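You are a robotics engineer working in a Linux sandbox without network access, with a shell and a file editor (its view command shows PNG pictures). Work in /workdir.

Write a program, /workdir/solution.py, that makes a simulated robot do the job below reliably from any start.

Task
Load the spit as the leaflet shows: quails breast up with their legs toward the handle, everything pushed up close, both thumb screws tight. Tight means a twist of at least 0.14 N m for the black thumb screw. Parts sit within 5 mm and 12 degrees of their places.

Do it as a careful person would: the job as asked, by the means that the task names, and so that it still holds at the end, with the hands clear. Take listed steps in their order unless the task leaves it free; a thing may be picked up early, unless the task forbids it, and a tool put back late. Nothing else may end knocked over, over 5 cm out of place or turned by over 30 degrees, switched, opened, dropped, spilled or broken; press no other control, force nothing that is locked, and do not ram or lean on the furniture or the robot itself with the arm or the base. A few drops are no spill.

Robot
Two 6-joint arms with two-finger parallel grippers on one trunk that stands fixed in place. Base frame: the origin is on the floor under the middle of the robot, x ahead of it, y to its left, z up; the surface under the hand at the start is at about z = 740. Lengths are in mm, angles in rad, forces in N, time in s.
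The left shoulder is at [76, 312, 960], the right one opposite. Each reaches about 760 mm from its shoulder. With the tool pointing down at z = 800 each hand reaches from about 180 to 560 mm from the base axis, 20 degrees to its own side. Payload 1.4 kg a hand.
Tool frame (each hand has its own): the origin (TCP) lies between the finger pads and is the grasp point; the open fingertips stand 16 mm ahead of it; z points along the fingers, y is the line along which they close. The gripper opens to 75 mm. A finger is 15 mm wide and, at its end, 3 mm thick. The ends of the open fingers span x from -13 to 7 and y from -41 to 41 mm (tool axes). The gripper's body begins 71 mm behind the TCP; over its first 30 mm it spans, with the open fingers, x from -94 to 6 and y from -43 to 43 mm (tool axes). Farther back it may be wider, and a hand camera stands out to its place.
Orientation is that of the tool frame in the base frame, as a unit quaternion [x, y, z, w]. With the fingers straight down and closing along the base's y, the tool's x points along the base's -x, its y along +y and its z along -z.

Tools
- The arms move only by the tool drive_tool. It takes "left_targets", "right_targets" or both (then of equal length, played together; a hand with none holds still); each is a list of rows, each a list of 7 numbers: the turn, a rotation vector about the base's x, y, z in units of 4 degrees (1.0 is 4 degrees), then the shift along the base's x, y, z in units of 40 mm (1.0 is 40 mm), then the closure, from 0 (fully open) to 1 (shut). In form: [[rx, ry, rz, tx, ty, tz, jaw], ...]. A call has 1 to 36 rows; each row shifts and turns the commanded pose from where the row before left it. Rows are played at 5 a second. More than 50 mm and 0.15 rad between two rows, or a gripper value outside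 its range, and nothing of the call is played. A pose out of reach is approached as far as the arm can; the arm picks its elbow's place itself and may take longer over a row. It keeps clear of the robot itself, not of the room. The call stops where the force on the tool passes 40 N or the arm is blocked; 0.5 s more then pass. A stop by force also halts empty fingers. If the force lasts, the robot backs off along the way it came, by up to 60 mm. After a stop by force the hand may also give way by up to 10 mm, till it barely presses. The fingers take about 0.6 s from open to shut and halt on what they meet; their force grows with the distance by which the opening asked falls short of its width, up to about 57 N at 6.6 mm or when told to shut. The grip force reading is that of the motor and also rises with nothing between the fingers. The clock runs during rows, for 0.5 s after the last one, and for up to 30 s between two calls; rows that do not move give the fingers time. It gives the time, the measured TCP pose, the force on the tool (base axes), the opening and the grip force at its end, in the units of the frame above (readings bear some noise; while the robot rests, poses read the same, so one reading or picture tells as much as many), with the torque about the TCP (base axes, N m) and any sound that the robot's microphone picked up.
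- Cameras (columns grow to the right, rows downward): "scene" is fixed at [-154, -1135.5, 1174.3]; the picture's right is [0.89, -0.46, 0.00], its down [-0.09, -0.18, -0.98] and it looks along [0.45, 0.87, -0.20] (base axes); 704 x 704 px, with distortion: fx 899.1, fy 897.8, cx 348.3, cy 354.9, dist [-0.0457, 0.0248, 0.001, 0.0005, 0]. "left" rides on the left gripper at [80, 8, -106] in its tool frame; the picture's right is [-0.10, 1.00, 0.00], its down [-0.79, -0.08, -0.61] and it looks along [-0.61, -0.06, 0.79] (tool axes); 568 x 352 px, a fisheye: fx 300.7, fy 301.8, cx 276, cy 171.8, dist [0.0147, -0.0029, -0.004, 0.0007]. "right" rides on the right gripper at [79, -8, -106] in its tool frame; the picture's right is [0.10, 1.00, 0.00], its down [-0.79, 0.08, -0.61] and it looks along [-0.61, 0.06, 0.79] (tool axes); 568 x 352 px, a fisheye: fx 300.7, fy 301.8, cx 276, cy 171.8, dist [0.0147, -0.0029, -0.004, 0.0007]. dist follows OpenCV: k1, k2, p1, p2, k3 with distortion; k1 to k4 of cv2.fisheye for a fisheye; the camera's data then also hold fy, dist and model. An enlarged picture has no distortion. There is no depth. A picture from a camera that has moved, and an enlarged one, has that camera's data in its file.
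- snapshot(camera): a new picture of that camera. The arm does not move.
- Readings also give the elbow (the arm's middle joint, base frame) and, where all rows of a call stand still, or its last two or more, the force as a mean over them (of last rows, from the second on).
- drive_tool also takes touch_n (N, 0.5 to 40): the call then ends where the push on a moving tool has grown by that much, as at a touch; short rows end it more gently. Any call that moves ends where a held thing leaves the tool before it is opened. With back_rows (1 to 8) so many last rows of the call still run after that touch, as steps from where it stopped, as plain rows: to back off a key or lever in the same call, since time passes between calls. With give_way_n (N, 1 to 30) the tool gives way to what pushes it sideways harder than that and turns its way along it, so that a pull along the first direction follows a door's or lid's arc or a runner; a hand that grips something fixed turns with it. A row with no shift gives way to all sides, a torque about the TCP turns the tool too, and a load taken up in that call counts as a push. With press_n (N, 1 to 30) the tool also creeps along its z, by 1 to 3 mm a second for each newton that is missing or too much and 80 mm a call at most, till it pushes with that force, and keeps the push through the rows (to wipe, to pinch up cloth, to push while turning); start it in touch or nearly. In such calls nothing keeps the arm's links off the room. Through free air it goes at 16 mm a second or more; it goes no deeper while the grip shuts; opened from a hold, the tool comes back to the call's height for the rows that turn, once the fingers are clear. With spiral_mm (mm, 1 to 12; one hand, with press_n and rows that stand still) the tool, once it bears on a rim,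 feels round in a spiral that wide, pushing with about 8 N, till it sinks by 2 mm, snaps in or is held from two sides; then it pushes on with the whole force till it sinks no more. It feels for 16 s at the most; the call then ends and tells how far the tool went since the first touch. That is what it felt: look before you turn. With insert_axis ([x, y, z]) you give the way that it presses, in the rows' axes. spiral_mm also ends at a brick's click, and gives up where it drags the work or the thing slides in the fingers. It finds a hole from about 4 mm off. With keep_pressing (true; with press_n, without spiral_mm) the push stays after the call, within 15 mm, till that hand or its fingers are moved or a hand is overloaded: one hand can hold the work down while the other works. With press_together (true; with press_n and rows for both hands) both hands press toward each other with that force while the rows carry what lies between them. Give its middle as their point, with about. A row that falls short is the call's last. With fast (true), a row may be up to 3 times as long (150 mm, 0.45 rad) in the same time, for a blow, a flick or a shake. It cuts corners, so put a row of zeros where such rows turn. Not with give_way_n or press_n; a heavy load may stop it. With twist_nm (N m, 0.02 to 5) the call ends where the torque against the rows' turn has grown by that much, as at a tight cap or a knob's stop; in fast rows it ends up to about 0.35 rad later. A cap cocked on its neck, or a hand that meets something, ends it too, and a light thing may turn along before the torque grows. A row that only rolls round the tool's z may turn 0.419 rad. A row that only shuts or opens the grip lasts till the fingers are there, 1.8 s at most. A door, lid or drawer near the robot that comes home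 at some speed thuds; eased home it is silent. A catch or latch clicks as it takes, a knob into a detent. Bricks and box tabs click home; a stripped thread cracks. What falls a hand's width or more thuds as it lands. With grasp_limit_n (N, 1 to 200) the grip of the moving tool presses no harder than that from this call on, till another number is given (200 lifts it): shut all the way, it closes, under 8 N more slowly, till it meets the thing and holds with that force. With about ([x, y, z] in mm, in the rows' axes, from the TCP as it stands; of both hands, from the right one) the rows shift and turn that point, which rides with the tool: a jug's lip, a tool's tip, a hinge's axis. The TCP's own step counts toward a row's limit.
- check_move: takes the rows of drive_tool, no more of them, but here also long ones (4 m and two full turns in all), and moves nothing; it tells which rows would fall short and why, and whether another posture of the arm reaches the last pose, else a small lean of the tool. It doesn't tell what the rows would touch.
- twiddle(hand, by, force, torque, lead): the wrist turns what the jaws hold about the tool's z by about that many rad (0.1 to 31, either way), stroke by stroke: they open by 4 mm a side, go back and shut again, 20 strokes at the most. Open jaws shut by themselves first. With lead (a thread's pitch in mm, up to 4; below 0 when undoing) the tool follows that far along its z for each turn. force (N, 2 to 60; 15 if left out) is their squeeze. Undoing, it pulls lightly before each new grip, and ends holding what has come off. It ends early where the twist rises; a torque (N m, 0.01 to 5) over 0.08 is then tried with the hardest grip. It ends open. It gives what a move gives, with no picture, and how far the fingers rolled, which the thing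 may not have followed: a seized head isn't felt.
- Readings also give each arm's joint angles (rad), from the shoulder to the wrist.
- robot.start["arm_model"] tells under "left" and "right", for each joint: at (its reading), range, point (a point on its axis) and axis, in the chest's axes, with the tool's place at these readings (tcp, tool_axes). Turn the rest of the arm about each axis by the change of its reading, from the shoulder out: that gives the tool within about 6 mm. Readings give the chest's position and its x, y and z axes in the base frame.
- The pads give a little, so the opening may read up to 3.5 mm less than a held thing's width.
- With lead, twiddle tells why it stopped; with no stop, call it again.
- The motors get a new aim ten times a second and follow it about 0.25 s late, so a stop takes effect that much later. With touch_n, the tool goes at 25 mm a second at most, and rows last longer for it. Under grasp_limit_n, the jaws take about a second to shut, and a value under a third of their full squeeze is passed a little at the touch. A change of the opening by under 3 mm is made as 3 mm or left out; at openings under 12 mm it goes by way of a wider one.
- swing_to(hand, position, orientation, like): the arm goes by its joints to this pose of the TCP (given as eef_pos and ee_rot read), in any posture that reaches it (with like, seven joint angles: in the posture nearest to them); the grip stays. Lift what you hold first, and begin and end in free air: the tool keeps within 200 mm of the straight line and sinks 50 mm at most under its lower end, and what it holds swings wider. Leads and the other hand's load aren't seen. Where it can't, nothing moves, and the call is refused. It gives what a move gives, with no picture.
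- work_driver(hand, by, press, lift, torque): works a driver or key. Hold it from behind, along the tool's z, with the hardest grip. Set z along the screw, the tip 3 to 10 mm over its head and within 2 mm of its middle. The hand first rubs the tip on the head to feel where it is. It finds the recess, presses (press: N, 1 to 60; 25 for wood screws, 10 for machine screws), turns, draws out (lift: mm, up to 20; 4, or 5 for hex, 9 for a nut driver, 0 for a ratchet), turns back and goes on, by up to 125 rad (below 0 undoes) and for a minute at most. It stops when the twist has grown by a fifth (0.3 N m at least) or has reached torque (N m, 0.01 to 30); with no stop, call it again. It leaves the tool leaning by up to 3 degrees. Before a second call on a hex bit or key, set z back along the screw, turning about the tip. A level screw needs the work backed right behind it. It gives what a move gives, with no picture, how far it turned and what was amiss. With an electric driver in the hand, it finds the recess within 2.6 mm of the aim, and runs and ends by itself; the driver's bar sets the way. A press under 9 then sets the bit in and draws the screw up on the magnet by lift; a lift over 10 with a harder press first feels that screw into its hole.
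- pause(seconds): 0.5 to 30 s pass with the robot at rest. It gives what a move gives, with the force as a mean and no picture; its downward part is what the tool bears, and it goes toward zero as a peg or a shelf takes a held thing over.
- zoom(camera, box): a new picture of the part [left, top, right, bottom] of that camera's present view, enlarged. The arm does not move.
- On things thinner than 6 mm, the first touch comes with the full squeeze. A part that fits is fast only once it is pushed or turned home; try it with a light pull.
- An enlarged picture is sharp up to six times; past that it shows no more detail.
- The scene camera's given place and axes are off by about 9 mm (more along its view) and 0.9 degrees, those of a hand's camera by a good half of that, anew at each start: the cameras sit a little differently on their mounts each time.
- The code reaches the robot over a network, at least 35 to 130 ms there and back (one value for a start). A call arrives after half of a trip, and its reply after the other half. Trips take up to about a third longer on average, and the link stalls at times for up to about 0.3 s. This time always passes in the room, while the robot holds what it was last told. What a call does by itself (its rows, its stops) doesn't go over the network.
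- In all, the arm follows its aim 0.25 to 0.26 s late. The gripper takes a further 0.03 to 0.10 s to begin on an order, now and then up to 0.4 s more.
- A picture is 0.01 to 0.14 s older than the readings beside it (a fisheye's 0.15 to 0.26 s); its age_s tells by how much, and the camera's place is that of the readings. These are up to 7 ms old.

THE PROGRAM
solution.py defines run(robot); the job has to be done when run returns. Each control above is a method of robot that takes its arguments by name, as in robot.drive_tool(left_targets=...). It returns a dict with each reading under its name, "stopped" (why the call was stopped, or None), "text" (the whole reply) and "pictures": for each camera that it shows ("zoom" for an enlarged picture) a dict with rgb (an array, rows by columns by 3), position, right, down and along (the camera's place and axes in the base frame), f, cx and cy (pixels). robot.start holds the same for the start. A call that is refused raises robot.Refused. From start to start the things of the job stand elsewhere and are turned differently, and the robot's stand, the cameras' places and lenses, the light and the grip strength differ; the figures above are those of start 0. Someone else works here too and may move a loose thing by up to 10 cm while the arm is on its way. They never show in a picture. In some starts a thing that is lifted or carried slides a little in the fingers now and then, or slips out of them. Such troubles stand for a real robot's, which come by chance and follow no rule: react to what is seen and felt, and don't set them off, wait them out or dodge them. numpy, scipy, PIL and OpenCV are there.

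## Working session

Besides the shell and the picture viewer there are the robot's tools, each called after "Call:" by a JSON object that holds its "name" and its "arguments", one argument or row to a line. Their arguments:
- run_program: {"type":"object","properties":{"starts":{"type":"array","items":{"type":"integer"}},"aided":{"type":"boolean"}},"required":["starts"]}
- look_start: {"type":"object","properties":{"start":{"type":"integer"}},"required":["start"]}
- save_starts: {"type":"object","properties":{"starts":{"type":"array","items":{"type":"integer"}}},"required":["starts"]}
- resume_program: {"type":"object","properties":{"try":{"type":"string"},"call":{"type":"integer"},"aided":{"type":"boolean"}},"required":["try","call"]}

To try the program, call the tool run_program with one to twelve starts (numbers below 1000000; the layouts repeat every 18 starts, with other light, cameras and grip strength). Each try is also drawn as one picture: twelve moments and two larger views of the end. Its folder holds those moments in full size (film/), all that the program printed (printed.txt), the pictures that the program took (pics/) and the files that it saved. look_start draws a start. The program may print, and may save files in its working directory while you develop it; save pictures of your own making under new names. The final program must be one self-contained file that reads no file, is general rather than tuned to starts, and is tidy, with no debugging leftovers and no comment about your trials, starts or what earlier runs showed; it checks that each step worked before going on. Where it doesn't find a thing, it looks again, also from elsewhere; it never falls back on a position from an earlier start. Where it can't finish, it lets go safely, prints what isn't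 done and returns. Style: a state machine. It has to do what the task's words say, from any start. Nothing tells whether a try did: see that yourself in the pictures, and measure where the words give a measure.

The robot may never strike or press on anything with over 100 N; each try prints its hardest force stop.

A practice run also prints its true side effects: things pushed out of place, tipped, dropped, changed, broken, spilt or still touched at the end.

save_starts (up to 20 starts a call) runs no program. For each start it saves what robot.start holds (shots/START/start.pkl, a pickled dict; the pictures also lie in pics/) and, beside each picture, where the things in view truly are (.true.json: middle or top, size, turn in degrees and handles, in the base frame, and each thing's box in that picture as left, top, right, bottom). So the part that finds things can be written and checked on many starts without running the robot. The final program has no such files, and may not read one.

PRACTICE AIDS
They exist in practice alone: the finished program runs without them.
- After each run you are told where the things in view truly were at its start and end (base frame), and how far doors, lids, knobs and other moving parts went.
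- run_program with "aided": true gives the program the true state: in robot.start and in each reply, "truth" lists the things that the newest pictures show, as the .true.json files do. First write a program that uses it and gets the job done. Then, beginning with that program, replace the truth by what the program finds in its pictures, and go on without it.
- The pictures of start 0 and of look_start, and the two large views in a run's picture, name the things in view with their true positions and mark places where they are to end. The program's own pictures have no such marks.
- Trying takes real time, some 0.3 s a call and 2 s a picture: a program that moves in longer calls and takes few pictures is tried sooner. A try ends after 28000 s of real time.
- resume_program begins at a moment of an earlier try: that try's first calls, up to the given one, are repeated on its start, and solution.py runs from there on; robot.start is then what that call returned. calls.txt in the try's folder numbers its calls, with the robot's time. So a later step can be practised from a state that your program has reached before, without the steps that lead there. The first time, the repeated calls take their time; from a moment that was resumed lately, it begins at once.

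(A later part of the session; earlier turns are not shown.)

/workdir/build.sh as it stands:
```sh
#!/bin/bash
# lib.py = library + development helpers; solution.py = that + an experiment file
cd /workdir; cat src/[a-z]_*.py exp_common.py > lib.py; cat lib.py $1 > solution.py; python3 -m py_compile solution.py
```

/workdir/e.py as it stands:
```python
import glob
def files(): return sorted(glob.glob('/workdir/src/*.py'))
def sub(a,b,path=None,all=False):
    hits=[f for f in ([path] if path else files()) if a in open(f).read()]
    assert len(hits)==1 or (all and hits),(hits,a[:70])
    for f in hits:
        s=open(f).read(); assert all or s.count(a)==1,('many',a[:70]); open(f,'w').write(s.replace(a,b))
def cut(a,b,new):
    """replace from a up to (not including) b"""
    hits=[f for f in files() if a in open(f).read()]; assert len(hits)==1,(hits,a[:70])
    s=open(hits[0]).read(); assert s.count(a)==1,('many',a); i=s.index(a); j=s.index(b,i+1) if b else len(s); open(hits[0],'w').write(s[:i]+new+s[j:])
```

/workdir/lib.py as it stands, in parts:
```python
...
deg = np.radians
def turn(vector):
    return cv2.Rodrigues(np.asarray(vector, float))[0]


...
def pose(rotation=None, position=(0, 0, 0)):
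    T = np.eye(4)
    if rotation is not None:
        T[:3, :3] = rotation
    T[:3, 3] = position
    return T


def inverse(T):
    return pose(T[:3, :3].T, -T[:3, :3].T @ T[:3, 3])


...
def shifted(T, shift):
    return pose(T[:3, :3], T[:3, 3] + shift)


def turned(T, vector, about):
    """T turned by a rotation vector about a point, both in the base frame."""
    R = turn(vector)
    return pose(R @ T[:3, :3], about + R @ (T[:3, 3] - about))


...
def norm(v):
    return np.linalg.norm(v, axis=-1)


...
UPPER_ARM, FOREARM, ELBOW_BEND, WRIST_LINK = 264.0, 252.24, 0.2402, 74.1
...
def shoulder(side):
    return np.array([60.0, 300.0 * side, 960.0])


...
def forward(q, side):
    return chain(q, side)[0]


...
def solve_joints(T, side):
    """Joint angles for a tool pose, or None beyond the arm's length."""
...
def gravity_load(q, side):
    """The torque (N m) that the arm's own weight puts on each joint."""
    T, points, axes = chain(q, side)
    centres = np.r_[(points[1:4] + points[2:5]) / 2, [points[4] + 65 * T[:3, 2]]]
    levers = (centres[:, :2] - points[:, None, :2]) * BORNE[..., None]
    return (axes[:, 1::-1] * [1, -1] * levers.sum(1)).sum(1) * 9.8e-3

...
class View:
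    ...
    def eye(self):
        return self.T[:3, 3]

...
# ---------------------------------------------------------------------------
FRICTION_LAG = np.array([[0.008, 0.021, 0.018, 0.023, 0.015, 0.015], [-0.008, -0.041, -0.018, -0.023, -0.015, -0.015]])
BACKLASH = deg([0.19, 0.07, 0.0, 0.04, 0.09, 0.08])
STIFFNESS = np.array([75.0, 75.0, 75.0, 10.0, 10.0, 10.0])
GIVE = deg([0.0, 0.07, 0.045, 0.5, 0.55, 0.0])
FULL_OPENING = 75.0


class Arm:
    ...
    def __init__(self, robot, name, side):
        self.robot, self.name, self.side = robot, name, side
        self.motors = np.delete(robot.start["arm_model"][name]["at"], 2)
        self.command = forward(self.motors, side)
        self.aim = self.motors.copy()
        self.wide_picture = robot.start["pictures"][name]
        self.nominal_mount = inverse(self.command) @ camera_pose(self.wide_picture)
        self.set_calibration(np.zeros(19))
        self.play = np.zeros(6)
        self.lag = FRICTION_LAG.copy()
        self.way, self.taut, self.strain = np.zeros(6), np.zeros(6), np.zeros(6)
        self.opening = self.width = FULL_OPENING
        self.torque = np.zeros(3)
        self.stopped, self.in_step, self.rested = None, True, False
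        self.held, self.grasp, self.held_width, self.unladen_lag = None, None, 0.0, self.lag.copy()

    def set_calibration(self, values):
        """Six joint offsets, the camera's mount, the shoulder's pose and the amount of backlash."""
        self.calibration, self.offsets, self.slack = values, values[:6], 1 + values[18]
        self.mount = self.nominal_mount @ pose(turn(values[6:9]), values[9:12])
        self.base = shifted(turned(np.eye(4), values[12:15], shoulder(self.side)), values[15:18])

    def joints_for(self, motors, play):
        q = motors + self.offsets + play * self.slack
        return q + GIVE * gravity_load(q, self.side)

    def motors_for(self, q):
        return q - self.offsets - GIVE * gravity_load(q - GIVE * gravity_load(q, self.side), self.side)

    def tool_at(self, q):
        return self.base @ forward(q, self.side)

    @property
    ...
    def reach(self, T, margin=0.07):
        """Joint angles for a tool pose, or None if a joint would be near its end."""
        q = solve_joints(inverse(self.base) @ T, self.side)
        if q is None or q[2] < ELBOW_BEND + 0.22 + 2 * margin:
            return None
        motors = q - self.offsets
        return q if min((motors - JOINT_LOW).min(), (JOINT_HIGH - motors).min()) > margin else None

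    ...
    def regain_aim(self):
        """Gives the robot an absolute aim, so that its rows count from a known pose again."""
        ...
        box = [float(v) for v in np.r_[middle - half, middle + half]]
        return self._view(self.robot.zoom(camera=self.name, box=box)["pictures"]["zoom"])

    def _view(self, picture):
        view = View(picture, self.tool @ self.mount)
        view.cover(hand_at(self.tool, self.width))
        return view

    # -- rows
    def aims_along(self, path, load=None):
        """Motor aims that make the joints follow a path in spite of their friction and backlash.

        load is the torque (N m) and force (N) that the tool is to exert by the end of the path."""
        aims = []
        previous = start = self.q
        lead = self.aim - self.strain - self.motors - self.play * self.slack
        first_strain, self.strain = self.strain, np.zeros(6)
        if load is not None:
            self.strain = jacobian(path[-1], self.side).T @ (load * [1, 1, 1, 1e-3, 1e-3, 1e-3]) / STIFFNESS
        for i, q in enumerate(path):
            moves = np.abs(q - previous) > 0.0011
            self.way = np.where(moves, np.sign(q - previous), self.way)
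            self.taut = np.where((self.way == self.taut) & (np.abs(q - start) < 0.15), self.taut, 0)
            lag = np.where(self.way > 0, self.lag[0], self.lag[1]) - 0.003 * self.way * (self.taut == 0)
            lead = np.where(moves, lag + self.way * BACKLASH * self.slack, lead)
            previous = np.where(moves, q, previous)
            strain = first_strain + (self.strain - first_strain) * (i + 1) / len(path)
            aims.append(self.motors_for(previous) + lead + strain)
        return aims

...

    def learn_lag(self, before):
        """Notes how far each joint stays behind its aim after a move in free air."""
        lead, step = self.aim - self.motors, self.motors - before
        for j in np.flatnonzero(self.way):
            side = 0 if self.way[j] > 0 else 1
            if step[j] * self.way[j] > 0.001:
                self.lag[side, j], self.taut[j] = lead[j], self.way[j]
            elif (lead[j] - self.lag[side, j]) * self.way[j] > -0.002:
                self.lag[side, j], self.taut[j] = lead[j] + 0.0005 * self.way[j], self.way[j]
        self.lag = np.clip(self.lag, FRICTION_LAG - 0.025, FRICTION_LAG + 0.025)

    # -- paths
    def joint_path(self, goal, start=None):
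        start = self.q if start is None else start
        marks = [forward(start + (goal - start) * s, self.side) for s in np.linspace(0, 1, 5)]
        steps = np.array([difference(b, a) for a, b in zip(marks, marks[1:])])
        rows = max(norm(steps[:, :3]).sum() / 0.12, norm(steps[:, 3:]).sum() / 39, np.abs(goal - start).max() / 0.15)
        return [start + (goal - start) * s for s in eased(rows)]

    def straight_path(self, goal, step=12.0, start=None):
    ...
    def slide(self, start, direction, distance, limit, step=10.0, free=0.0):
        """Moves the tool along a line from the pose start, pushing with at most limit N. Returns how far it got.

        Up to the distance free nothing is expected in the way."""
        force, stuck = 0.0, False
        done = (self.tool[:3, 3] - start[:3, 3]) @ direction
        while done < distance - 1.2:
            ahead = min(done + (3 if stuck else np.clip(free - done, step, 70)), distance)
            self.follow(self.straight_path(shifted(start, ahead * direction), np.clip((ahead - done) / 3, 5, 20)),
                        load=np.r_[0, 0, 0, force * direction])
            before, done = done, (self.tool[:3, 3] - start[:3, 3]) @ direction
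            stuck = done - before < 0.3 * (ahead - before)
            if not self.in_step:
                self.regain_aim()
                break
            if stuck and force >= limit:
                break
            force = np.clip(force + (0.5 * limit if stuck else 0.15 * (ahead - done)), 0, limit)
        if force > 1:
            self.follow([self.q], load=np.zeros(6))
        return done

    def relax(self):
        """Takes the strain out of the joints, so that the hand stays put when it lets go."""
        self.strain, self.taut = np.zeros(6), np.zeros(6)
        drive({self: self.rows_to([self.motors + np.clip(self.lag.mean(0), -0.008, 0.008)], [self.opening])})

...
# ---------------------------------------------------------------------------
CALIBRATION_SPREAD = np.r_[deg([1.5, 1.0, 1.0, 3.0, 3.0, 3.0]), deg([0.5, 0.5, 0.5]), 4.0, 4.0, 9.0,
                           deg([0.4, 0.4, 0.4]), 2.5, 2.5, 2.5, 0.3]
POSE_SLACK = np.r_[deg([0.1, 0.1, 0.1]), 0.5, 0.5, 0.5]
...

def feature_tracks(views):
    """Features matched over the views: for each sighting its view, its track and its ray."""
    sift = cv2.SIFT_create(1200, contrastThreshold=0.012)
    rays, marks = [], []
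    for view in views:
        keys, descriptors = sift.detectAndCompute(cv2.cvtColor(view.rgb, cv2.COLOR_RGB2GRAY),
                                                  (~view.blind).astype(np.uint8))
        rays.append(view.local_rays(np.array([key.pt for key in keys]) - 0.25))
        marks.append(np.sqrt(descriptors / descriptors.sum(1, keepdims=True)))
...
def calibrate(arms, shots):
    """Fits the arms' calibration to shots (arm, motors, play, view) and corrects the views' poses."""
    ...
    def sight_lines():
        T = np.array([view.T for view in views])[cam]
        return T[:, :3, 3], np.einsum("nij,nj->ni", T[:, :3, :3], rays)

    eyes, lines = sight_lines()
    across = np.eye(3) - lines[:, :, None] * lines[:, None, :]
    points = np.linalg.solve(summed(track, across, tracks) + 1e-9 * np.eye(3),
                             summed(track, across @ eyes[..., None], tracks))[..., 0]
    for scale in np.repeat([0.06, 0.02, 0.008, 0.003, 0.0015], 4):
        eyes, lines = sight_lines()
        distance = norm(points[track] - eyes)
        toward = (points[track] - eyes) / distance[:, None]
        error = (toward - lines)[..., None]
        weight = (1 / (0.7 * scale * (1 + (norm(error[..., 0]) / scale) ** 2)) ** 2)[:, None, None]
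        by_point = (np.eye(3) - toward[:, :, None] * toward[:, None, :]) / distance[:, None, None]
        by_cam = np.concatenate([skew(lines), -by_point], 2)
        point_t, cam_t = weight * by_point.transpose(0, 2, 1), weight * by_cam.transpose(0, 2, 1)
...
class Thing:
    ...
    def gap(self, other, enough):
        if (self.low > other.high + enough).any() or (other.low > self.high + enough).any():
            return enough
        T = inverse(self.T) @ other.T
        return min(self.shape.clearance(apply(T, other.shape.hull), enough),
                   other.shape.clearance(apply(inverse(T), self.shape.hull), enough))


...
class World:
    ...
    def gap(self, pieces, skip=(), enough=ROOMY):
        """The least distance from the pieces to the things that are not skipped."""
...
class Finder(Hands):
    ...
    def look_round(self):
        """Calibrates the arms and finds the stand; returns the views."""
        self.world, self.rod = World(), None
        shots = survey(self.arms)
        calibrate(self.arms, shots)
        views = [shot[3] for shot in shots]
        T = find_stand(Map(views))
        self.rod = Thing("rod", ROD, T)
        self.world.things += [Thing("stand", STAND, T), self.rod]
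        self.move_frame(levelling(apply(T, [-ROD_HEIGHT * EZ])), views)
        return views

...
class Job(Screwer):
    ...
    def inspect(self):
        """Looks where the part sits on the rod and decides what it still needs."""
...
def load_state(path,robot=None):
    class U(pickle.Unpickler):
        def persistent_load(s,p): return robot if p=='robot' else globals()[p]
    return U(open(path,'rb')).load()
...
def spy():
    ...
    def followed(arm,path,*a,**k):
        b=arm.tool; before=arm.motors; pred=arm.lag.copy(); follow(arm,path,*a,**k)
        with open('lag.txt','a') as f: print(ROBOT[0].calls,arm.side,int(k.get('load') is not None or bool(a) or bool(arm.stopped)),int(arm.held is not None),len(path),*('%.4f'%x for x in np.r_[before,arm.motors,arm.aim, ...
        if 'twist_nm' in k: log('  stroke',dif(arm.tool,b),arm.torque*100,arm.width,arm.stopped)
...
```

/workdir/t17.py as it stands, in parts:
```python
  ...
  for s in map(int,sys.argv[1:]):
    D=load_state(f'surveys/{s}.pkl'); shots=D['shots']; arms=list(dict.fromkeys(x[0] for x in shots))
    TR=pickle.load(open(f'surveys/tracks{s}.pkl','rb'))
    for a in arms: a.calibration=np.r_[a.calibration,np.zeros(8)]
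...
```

```bash
cd /workdir && grep -v "identify\|fit_at_spot\|take_stock" runs/045_start4/log.txt | awk '$1>=520 && $1<=960' | grep -v "stroke" | cut -c1-175 | head -90; grep -h "measure_on_rod" runs/04[45]_*/log.txt | grep -v "TROUBLE\|quail" | awk '{n=$3; f=$4; if($4=="fork"){n=$3"_fork"; f=$5}; a[n]=a[n]" "f} END{for(k in a) print k,a[k]}'
```

```text
 521   rod_error [0.0 0.0 0.0]
 521   rod_error [0.0 0.0 0.0]
 521   measure_on_rod handle 0.69 [485.4 -33.8 819.2] y-89.8 r[-0.4 0.2 -0.3] d[6.7 0.3 0.1] TRUE [489, -40, 819] y-90 t1
 521   measure_on_rod end fork 0.57 [484.7 27.6 819.6] y89.9 r[-1.4 0.4 -0.6] d[0.0 -0.1 -0.0] TRUE [490, 39, 824] y89 t0
 521   on rod end fork [368.0 0.1 -0.0] x[-57.3 0.6 -0.4] z[-0.4 -1.4 57.3] roll -1 TRUE [490, 39, 824] y89 t0
 521   on rod handle [429.3 0.3 0.1] x[57.3 -0.3 -0.2] z[0.2 0.4 57.3] roll -0 TRUE [489, -40, 819] y-90 t1
 522 CHECK fetch (14s) call 522 t 840.0
 522 STATE fetch screw
 529   observe screw 0.76 [413.7 196.9 753.8] y-43.4 r[-0.0 3.4 0.3] d[-0.3 -1.1 0.4] TRUE [429, 183, 749] y-7 t70
 529   best_mount inf screw [413.7 196.9 753.8]
 529   transfer left c1.2 [-5.5 -7.4 13.2] x[-51.1 12.7 -22.6] z[25.9 25.0 -44.5] to [400.0 150.0 752.3] x[28.7 49.6 0.0] z[-24.8 14.3 49.6] 0.0s
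 533   take screw 0.64 [414.0 199.4 753.6] y-43.4 r[0.0 0.0 0.0] d[-1.4 2.0 -0.8] TRUE [429, 183, 749] y-7 t70
 539   took left screw 23.4 [-5.5 -7.4 13.2] x[-51.1 12.7 -22.6] z[25.9 25.0 -44.5]
 544   slide left 7.9/9.0 r[-0.1 -0.5 0.1] d[1.3 0.4 0.0] 23.4
 544   let_go screw [245.1 -82.2 -69.2] x[-49.4 29.0 -0.3] z[-15.0 -25.1 49.3]
 554   observe screw 0.72 [400.0 152.2 752.7] y58.3 r[-0.0 0.2 -1.9] d[0.8 2.3 1.7] TRUE [413, 158, 753] y148 t90
 554   best_mount 0.9 screw [400.0 152.2 752.7]
 558   take screw 0.82 [402.0 153.4 752.6] y59.9 r[0.1 -2.2 0.6] d[2.1 -0.9 -0.6] TRUE [413, 158, 753] y148 t90
 565   took left screw 23.8 [-5.0 -4.9 8.5] x[51.1 -13.0 22.5] z[26.0 25.5 -44.2]
 568   check_hold screw 0.68 [402.6 148.1 775.8] y59.6 r[0.0 0.7 0.1] d[-2.0 0.1 -1.4] TRUE [414, 154, 775] y148 t90
 569 CHECK set_screw (91s) call 569 t 915.8
 569 STATE set_screw screw
 569   azimuth (np.float64(0.28068639375407495), np.float64(0.7853981633974483))
 579   find_boss end fork 0.61 [481.6 362.2 820.2] y-88.8 r[0.1 -0.4 0.6] d[-0.6 -0.4 -2.0] TRUE [491, 337, 824] y-90 t0
 582   check_hold screw 0.66 [484.8 362.3 882.5] y21.6 r[0.0 0.8 0.3] d[-0.2 0.4 -0.5] TRUE [494, 354, 868] y-85 t2
 583   find_boss end fork 0.67 [480.0 362.2 820.2] y-89.2 r[0.3 0.0 0.1] d[-0.6 -2.0 -2.1] TRUE [491, 337, 824] y-90 t0
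 589   settle miss 1.6 r[0.3 -0.1 0.3] d[0.4 -1.3 -1.6] insert
 593   slide left 2.4/8.0 r[0.0 -0.3 -0.4] d[1.8 -2.0 0.0] 23.6
 596   check_hold screw 0.75 [481.0 361.5 877.4] y68.5 r[0.1 0.3 0.4] d[-0.1 0.1 -0.3] TRUE [489, 354, 862] y-86 t1
 597   find_boss end fork 0.68 [481.2 362.0 821.3] y-89.3 r[0.4 0.0 0.1] d[-0.4 -0.9 -1.0] TRUE [490, 337, 824] y-90 t0
 603   settle miss 1.2 r[-0.0 -0.2 0.2] d[1.1 -0.3 0.2] insert
 609   slide left 3.1/8.0 r[0.0 -0.4 -0.2] d[2.1 0.0 0.0] 23.6
 612   check_hold screw 0.85 [482.8 363.3 881.0] y44.3 r[0.1 1.4 0.7] d[-0.3 0.3 -0.2] TRUE [490, 355, 865] y-85 t0
 613   find_boss end fork 0.69 [482.0 362.5 821.4] y-89.3 r[0.5 -0.0 0.1] d[-0.9 0.0 -0.8] TRUE [491, 337, 824] y-90 t0
 619   settle miss 1.1 r[0.1 -0.3 0.3] d[0.8 -0.3 1.5] insert
 626   slide left 3.9/8.0 r[0.2 -0.2 -0.1] d[1.0 0.6 0.0] 23.6
 629   check_hold screw 0.78 [480.7 362.3 877.3] y30.4 r[-0.0 0.4 0.6] d[-0.2 0.1 -0.2] TRUE [488, 353, 862] y-85 t2
 630   find_boss end fork 0.69 [481.1 362.6 821.2] y-89.2 r[0.4 0.0 0.1] d[-1.0 -0.9 -1.0] TRUE [491, 337, 824] y-90 t0
 636   settle miss 1.1 r[-0.2 0.3 0.6] d[-0.1 -0.4 0.5] insert
 643   slide left 6.3/8.0 r[0.1 0.1 -0.2] d[0.8 0.1 0.4] 23.8
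 643   let_go screw [30.9 2.0 49.9] x[0.3 -0.1 -57.3] z[55.2 -15.5 0.4]
 647 CHECK turn_screw (138s) call 647 t 996.4
 647 STATE turn_screw screw
 657   measure_screw screw 0.73 [482.5 360.8 870.9] y-60.2 r[0.0 -0.4 0.5] d[1.4 -0.5 3.7] TRUE [490, 355, 857] y-86 t0
 657   measure_screw end fork 0.71 [482.6 360.8 820.3] y-88.2 r[0.5 -0.6 1.2] d[0.8 0.6 -1.9] TRUE [491, 337, 824] y-89 t0
 657   sunk 4.4 [482.5 360.8 870.9] x[0.2 -0.4 -57.3] z[-15.0 -55.3 0.3] [482.6 360.8 820.3] x[1.8 -57.3 -0.2] z[0.3 -0.2 57.3] TRUE [490, 355, 857] y-86 t0
 657   swing left [-10.9 0.0 1.6] x[8.6 -0.0 56.7] z[56.7 0.0 -8.6] (np.float64(-5.301437602932776), np.float64(-8.050331174823844)) 0.2s
 694   settle miss 1.8 r[0.4 -0.5 0.1] d[1.2 0.7 2.2] tighten
 708   settle miss 1.8 r[-0.0 0.4 0.0] d[-1.6 0.3 -1.9] tighten
 715   settle miss 1.9 r[-0.5 0.2 -0.2] d[-1.5 0.7 0.2] tighten
 742   settle miss 1.6 r[-0.4 0.4 0.1] d[-1.3 0.2 0.3] tighten
 749   settle miss 2.3 r[-0.2 0.6 0.2] d[-2.1 -0.2 0.5] tighten
 751 !! drive_tool {'stopped': 'stopped in row 25 (left hand): the torque grew by the amount asked; the commanded pose is now the measured one'}
 757   settle miss 3.0 r[-0.0 0.3 0.4] d[-2.2 1.8 -0.2] tighten
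 759 !! drive_tool {'stopped': 'stopped in row 7 (left hand): the torque grew by the amount asked; the commanded pose is now the measured one'}
 772   measure_screw screw 0.66 [481.7 360.5 866.7] y-102.3 r[-0.0 -1.1 -0.2] d[-0.4 -0.7 0.5] TRUE [490, 354, 852] y-89 t0
 772   measure_screw end fork 0.70 [481.8 361.1 820.5] y-92.2 r[0.4 0.1 -4.0] d[-0.3 -0.8 0.2] TRUE [489, 336, 824] y-94 t0
 772   sunk 8.8 [481.7 360.5 866.7] x[-0.3 -1.4 -57.3] z[-15.0 -55.3 1.4] [481.8 361.1 820.5] x[-2.2 -57.3 -0.3] z[-0.1 -0.3 57.3] TRUE [490, 354, 852] y-89 t0
 773 CHECK fetch (384s) call 773 t 1300.5
 773 STATE fetch screw
 779   observe screw 0.75 [303.5 371.7 752.3] y28.4 r[0.0 0.2 -0.2] d[0.2 -0.9 -0.5] TRUE [322, 373, 753] y-62 t90
 779   best_mount inf screw [303.5 371.7 752.3]
 779   transfer left c0.5 [2.1 -0.1 7.0] x[-57.3 -0.1 1.2] z[-1.2 0.6 -57.3] to [330.0 10.0 752.3] x[49.6 28.6 0.0] z[0.0 0.0 57.3] 0.1s
 783   take screw 0.79 [304.7 372.6 752.0] y28.6 r[-0.0 -0.1 0.2] d[1.5 0.2 -0.3] TRUE [322, 373, 753] y-62 t90
 788   took left screw 23.9 [2.1 -0.1 7.0] x[-57.3 -0.1 1.2] z[-1.2 0.6 -57.3]
 796   slide left 8.3/9.0 r[0.1 0.2 -0.1] d[-0.5 -0.5 0.0] 23.9
 796   let_go screw [385.4 -155.2 -68.5] x[-28.2 49.9 -0.4] z[-0.4 0.2 57.3]
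 806   observe screw 0.58 [325.9 10.8 752.3] y29.4 r[0.0 0.5 -0.6] d[-2.6 3.8 -0.0] TRUE [341, 14, 752] y-62 t90
 806   best_mount 0.9 screw [325.9 10.8 752.3]
 810   take screw 0.89 [325.1 10.8 752.0] y29.1 r[0.0 0.0 -0.3] d[-0.7 0.4 -0.2] TRUE [341, 14, 752] y-62 t90
 817   took left screw 23.5 [-5.0 0.0 9.8] x[51.1 0.0 26.0] z[26.0 0.0 -51.1]
 820   check_hold screw 0.61 [327.1 8.2 776.0] y28.5 r[0.0 -0.2 -0.5] d[0.5 0.1 -0.9] TRUE [344, 9, 775] y-61 t90
 821 CHECK set_screw (94s) call 821 t 1371.3
 821 STATE set_screw screw
 821   azimuth (np.float64(0.27941271716249644), np.float64(-1.1780972450961724))
 830   find_boss end fork 0.55 [485.9 25.4 817.5] y90.4 r[0.8 0.1 0.5] d[-2.2 -1.2 -2.1] TRUE [490, 39, 824] y89 t0
 833   check_hold screw 0.66 [486.3 26.3 877.0] y-45.5 r[-0.0 0.1 0.1] d[-0.0 0.2 -0.1] TRUE [493, 19, 863] y97 t0
 834   find_boss end fork 0.60 [486.3 27.2 819.5] y90.0 r[-0.0 0.0 0.2] d[-0.4 -1.6 -0.1] TRUE [490, 39, 824] y89 t0
 843   slide left 2.8/8.0 r[-0.2 -0.7 0.1] d[1.8 -0.4 0.4] 23.5
 846   check_hold screw 0.65 [488.3 23.5 878.3] y68.2 r[-0.0 -0.1 -0.1] d[0.0 0.0 -0.0] TRUE [494, 17, 863] y97 t1
 847   find_boss end fork 0.66 [486.3 28.2 821.6] y89.8 r[0.4 -0.1 -0.1] d[0.6 -1.7 2.0] TRUE [490, 39, 824] y89 t0
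 853   settle miss 1.3 r[0.5 0.5 0.2] d[-0.5 0.3 1.2] insert
 860   slide left 4.5/8.0 r[-0.1 -0.4 -0.1] d[0.6 -0.8 0.0] 23.5
 860   let_go screw [371.1 3.4 54.6] x[0.6 0.4 -57.3] z[-53.1 -21.4 -0.7]
 863 !! drive_tool {'heard': 'thud'}
 864 CHECK turn_screw (99s) call 864 t 1419.2
 864 STATE turn_screw screw
 874   measure_screw screw 0.14 [485.4 28.8 873.0] y111.3 r[-0.0 -2.4 0.4] d[1.8 0.8 5.7] TRUE [584, -55, 753] y52 t90
 874 TROUBLE Missing the screw does not stand in its boss ['_run_module_as_main', '_run_code', '<module>', 'turn_screw', 'measure_screw']
 875 CHECK recover (20s) call 875 t 1438.2
bearing  0.88 0.88 0.85 0.83 0.79 0.86 0.54 0.81 0.83 0.86 0.58 0.87 0.62 0.34 0.61 0.20 0.23 0.78 0.74
double_fork  0.69 0.73 0.67 0.69 0.64 0.67 0.62 0.66 0.60 0.66 0.62
handle  0.70 0.52 0.47 0.74 0.49 0.78 0.37 0.79 0.46 0.48 0.67 0.63 0.76 0.63 0.62 0.69
end_fork  0.74 0.75 0.66 0.60 0.68 0.76 0.74 0.26 0.24 0.27 0.24 0.26 0.26 0.66 0.82 0.67 0.21 0.13 0.67 0.61 0.67 0.73 0.30 0.35 0.54 0.57
```

View /workdir/start0/pics/000_scene.png

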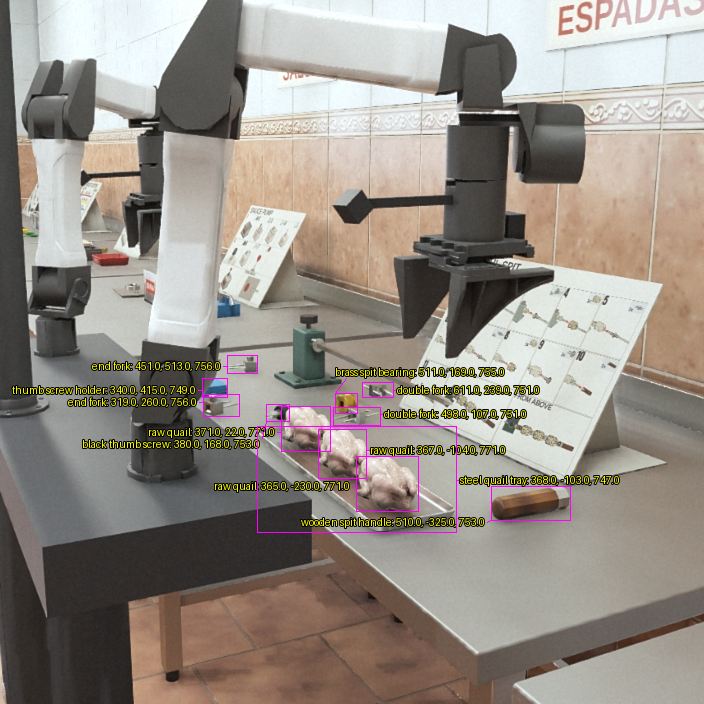

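```bash
cd /workdir && rm -rf old/src_ctx10 && cp -r src old/src_ctx10 && cat > ed1.py <<'EOF'
from e import *
cut('FRICTION_LAG = np.array(','BACKLASH =','''FRICTION = np.array([[7.2, 8.2, 8.6, 20.2, 16.3, 15.3], [0, 2.4, 1.9, 3.6, 7.5, 0]]) * 1e-3  # rad, and rad for each N m
SAG = np.array([[0, -1.1, -5.5, 0, 0, 0], [0, -0.5, 0.5, 0, -4.2, 0]]) * 1e-3
''')
sub('''FULL_OPENING = 75.0
''','''WORKING_POSTURE = np.array([0.0, 0.3, 1.8, 1.04, np.pi / 2, 0.0])
FULL_OPENING = 75.0
''')
sub('''        self.lag = FRICTION_LAG.copy()
''','''        self.own_lag, self.recent_lag = np.zeros((2, 6)), np.zeros(6)
''')
sub('''        self.stopped, self.in_step, self.rested = None, True, False
        self.held, self.grasp, self.held_width, self.unladen_lag = None, None, 0.0, self.lag.copy()
''','''        self.stopped, self.in_step, self.rested = None, False, False
        self.held, self.grasp, self.held_width, self.taken_at = None, None, 0.0, None
''')
cut('    def set_calibration','    def joints_for','''    def set_calibration(self, values):
        """Six joint offsets, the camera's mount, the shoulder's turn, the tool's shift and the amount of backlash."""
        self.calibration, self.offsets, self.slack = values, values[:6], 1 + values[18]
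        self.mount = self.nominal_mount @ pose(turn(values[6:9]), values[9:12])
        self.base = turned(np.eye(4), values[12:15], shoulder(self.side))
        exact, offset = (forward(WORKING_POSTURE + share * self.offsets, self.side)[:3, 3] for share in (0, 1))
        self.shift = exact - offset + values[15:18]

    def shift_at(self, q):
        """The tool's shift makes up for the joint offsets in the working posture; it fades as the arm stretches."""
        bend = (q[2] - ELBOW_BEND) / 2
        x, y, z = self.shift
        lengthwise = np.sin(q[1] + bend) * (x * np.cos(q[0]) - y * self.side * np.sin(q[0])) + z * np.cos(q[1] + bend)
        return self.shift * min(1, 36 * np.sin(bend) / max(abs(lengthwise), 1e-6))

''')
sub('''        return self.base @ forward(q, self.side)
''','''        return self.base @ shifted(forward(q, self.side), self.shift_at(q))
''')
sub('''        q = solve_joints(inverse(self.base) @ T, self.side)
        if q is None or q[2] < ELBOW_BEND + 0.22 + 2 * margin:
            return None
''','''        T, shift = inverse(self.base) @ T, 0.3 * self.shift
        for _ in range(6):
            q = solve_joints(shifted(T, -shift), self.side)
            if q is None:
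                return None
            used, shift = shift, self.shift_at(q)
            if norm(shift - used) < 0.1:
                break
        if q[2] < ELBOW_BEND + 0.22 + 2 * margin:
            return None
''')
sub('''    # -- rows
''','''    # -- rows
    def lag_at(self, q, way):
        """How far each joint stays behind its aim when it comes to q, going its way (+1 or -1)."""
        load = gravity_load(q, self.side)
        own = np.where(way > 0, *self.own_lag) * np.abs(way)
        return SAG[0] + SAG[1] * load + way * (FRICTION[0] + FRICTION[1] * np.abs(load)) + own

''')
sub('''            lag = np.where(self.way > 0, self.lag[0], self.lag[1]) - 0.003 * self.way * (self.taut == 0)
''','''            lag = self.lag_at(q, self.way) + self.recent_lag * np.exp(-norm(q - start)) - 0.002 * self.way * (self.taut == 0)
''')
cut('    def learn_lag','    # -- paths','''    def learn_lag(self, before):
        """Notes how far each joint stays behind its aim after a move in free air."""
        step = self.motors - before
        self.recent_lag *= np.exp(-norm(step))
        surprise = np.clip(self.aim - self.motors - self.lag_at(self.q, self.way) - self.recent_lag, -0.02, 0.02)
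        moved = step * self.way > 0.001
        stuck = ~moved & (surprise * self.way > -0.002) & (self.way != 0)
        self.own_lag += 0.08 * surprise * moved * [self.way > 0, self.way < 0]
        self.recent_lag += 0.6 * surprise * moved + (surprise + 0.0005 * self.way) * stuck
        self.own_lag, self.recent_lag = np.clip(self.own_lag, -0.012, 0.012), np.clip(self.recent_lag, -0.022, 0.022)
        self.taut = np.where(moved | stuck, self.way, self.taut)

''')
sub('''np.clip(free - done, step, 70)), distance)
''','''np.clip(free - done, step, 70 if self.held else 40)), distance)
            unloaded = ahead <= free and force < 1 and not self.held
''')
sub('''                        load=np.r_[0, 0, 0, force * direction])
''','''                        load=None if unloaded else np.r_[0, 0, 0, force * direction])
''')
sub('''np.clip(self.lag.mean(0), -0.008, 0.008)], [self.opening])})''','''self.lag_at(self.q, np.zeros(6))], [self.opening])})''')
sub('''deg([1.5, 1.0, 1.0, 3.0, 3.0, 3.0]), deg([0.5, 0.5, 0.5]), 4.0, 4.0, 9.0,
                           deg([0.4, 0.4, 0.4]), 2.5, 2.5, 2.5, 0.3]''','''deg([0.4, 1.0, 1.0, 3.0, 3.0, 3.0]), deg([0.5, 0.5, 0.5]), 4.0, 4.0, 9.0,
                           deg([0.4, 0.4, 0.25]), 4.0, 4.0, 4.0, 0.3]''')
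sub('''        self.world, self.rod = World(), None
        shots''','''        self.world, self.rod = World(), None
        for arm in self.arms:
            arm.regain_aim()
        shots''')
EOF
python3 ed1.py && sed -i 's/b=arm.tool; before=arm.motors; pred=arm.lag.copy(); follow/b=arm.tool; before=arm.motors; follow/' exp_common.py && ./build.sh exp9.py && cat > t27.py <<'EOF'
from layouts import *
import lib,inspect
src=inspect.getsource(lib.calibrate).replace("feature_tracks(views)","TR").replace("np.repeat([0.06, 0.02, 0.008, 0.003, 0.0015], 4)","np.repeat([0.06, 0.02, 0.008, 0.003, 0.0015], 3)")
exec(src)
k=np.r_[[57.3]*9,[1]*3,[57.3]*3,[1]*4]; out={}
for s in map(int,sys.argv[1:]):
    D=load_state(f'surveys/{s}.pkl'); shots=D['shots']; arms=list(dict.fromkeys(x[0] for x in shots))
    TR=pickle.load(open(f'surveys/tracks{s}.pkl','rb'))
    for a in arms: a.set_calibration(np.zeros(19))
    for a,m,p,v in shots: v.T=a.tool_at(a.joints_for(m,p))@a.mount
    t0=time.time(); gap,n=calibrate(arms,shots)
    print(s,n.sum(),'gap',gap[:,:3].std(0)*573,gap[:,3:].std(0)*10,'%.0fs'%(time.time()-t0))
    for a in arms: v=a.calibration*k; print('   ',v[:6],v[6:9],v[9:12],v[12:15],v[15:18],'c',a.shift,'%.2f'%v[18],flush=True)
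EOF
(timeout 500 python3 t27.py 0 2 3 5 7 > /tmp/a0.txt & timeout 500 python3 t27.py 8 11 12 13 14 > /tmp/a1.txt; wait); cat /tmp/a0.txt /tmp/a1.txt
```

```text
0 3763 gap [0.5 0.6 0.7] [2.4 2.6 2.1] 5s
    [-0.2  0.1  0.1 -4.1  0.   0.5] [-0.1 -0.1  0.1] [-4.3 -1.7  5.1] [0.1 0.1 0.1] [ 0.9 -0.8  2. ] c [-16.1  -1.7   5.5] -0.17
    [-0.4  0.1 -0.   0.3 -2.8  0.3] [ 0.2 -0.1  0. ] [-1.  -1.7 -8.5] [-0.1 -0.1 -0.1] [ 1.7  1.2 -0.7] c [ 2.9 -5.  -0.9] 0.04
2 5347 gap [0.7 0.8 0.6] [3.  2.5 2.4] 5s
    [-0.1 -0.4 -0.1 -2.2  0.7  1.3] [-0.5  0.3  0.3] [-2.5 -1.7  4.5] [-0.   0.1  0.1] [ 0.1 -0.   0.5] c [-10.2  -1.8  -0.5] -0.10
    [-0.2 -0.2 -0.1 -3.9 -1.8 -4.7] [-0.4  0.3 -0.1] [ 2.6 -7.6 -7.7] [-0.  -0.1 -0.1] [3.5 0.5 1. ] c [-14.1  -0.    1.8] -0.27
3 3299 gap [0.5 0.6 0.7] [1.7 2.6 2.3] 5s
    [ 0.3 -0.1  0.1  1.8  2.7 -1.6] [-0.3 -0.1 -0.2] [ 4.7  2.9 -6.7] [-0.2 -0.1 -0.1] [-3.  -0.2  1.7] c [ 4.9 -7.5 -0.1] 0.06
    [ 0.2 -0.3  0.1  5.4 -0.4  2.6] [ 0.3  0.1 -0.1] [4.3 1.  2.2] [0.  0.2 0. ] [ 0.6 -2.8  3.3] c [23.3 -6.9 -3.1] -0.03
5 4634 gap [0.7 0.9 1. ] [2.8 3.3 2.8] 5s
    [ 0.   0.1 -0.1 -4.5  1.7 -2.1] [ 0.1  0.  -0. ] [ 2.4 -1.2  1.7] [-0.2 -0.1 -0. ] [-0.   0.1  4.8] c [-19.6  -6.3   7.6] -0.27
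    [-0.  -0.1 -0.3 -5.4 -1.  -0.2] [-0.2  0.6  0.4] [-0.  -4.6  4.8] [-0.2  0.1 -0. ] [ 3.3 -1.6  6.6] c [-21.6  -4.4   7.6] -0.22
7 4066 gap [0.6 0.6 0.5] [2.5 2.4 1.7] 5s
    [-0.4 -0.1 -0.1  0.9 -2.8  1.9] [-0.2  0.3  0. ] [ 1.5 -0.4  8.5] [0.2 0.  0.1] [-0.2 -1.3  0.1] c [ 3.1  6.5 -1.6] 0.07
    [-0.4  0.1 -0.5  0.4 -1.8 -1.2] [-0.2 -0.2 -0.2] [ 2.1 -4.3 -1.1] [-0.2 -0.1 -0.1] [ 0.2  1.2 -0. ] c [-0.8 -1.  -1.5] -0.03
8 3509 gap [0.6 0.7 0.6] [2.9 2.1 2.3] 5s
    [-0.4  0.1 -0.2  3.8 -1.9  0.4] [-0.8  0.  -0.1] [0.5 0.6 8.7] [0.3 0.  0.1] [ 0.5 -1.5 -0.2] c [15.1  2.5 -4.3] 0.08
    [-0.3 -0.4  0.2  1.3 -0.7  0.8] [-0.4  0.1  0.3] [-3.5  4.3  5.4] [-0.3 -0.  -0.1] [-0.5  1.4  0.3] c [ 5.7  0.4 -1.8] 0.05
11 3606 gap [0.6 0.8 0.7] [2.8 1.5 2.3] 5s
    [ 0.2  0.3  0.2 -0.7  1.9 -2.9] [0.  0.4 0.2] [ 4.8 -0.6  1.3] [ 0.  -0.3 -0.1] [-1.   0.7 -0.5] c [-2.5 -5.9  2.1] -0.16
    [ 0.1 -0.5 -0.3  1.6  0.1 -3.9] [-0.2  0.4  0. ] [3.2 1.5 1. ] [0.  0.3 0. ] [ 1.1 -0.8  0.5] c [ 5.4  1.9 -4.4] -0.01
12 3490 gap [0.8 0.8 0.6] [3.2 2.3 2.2] 5s
    [ 0.  -0.2 -0.2  3.   0.8 -1.5] [-0.5  0.2  0.3] [-2.7  3.5  1.5] [ 0.1 -0.  -0. ] [-0.8  0.  -0.3] c [10.7 -3.5 -4.5] 0.04
    [-0.1 -0.3 -0.2 -3.1 -0.7 -2.1] [-0.1 -0.1 -0.1] [-1.9  1.8  0.3] [-0. -0. -0.] [1.5 0.1 0.5] c [-12.9  -0.1   0.2] -0.21
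13 4237 gap [0.8 0.8 0.8] [2.3 2.9 2.4] 5s
    [ 0.1 -0.2  0.  -5.2  2.4 -3.6] [0.5 0.3 0.2] [  3.2   1.7 -10.4] [-0.1  0.2 -0.1] [ 0.5 -1.2  5.9] c [-21.5 -10.3   7.5] -0.25
    [ 0.4 -0.1  0.3 -0.6  0.9  0.2] [-0.   0.6  0.4] [-0.6 -1.6  1.1] [ 0.2 -0.2  0.1] [ 0.7 -4.3  1.2] c [-0.2 -3.8  2.3] -0.05
14 4048 gap [0.8 1.1 0.8] [2.4 2.3 2.7] 6s
    [ 0.6 -0.1 -0.4 -5.9  2.2 -0.7] [-0.2  0.3  0.4] [-2.   0.4 -5.3] [-0.1  0.3 -0.2] [1.3 3.5 7.3] c [-25.8  -0.2   8.5] -0.25
    [ 0.2 -0.2  0.5 -1.5  1.2 -1.6] [-0.5 -0.2 -0.4] [ 5.1 -2.6  6. ] [ 0.1 -0.3  0.1] [ 1.9 -1.2 -0.3] c [-2.   2.2  1.5] -0.11
```

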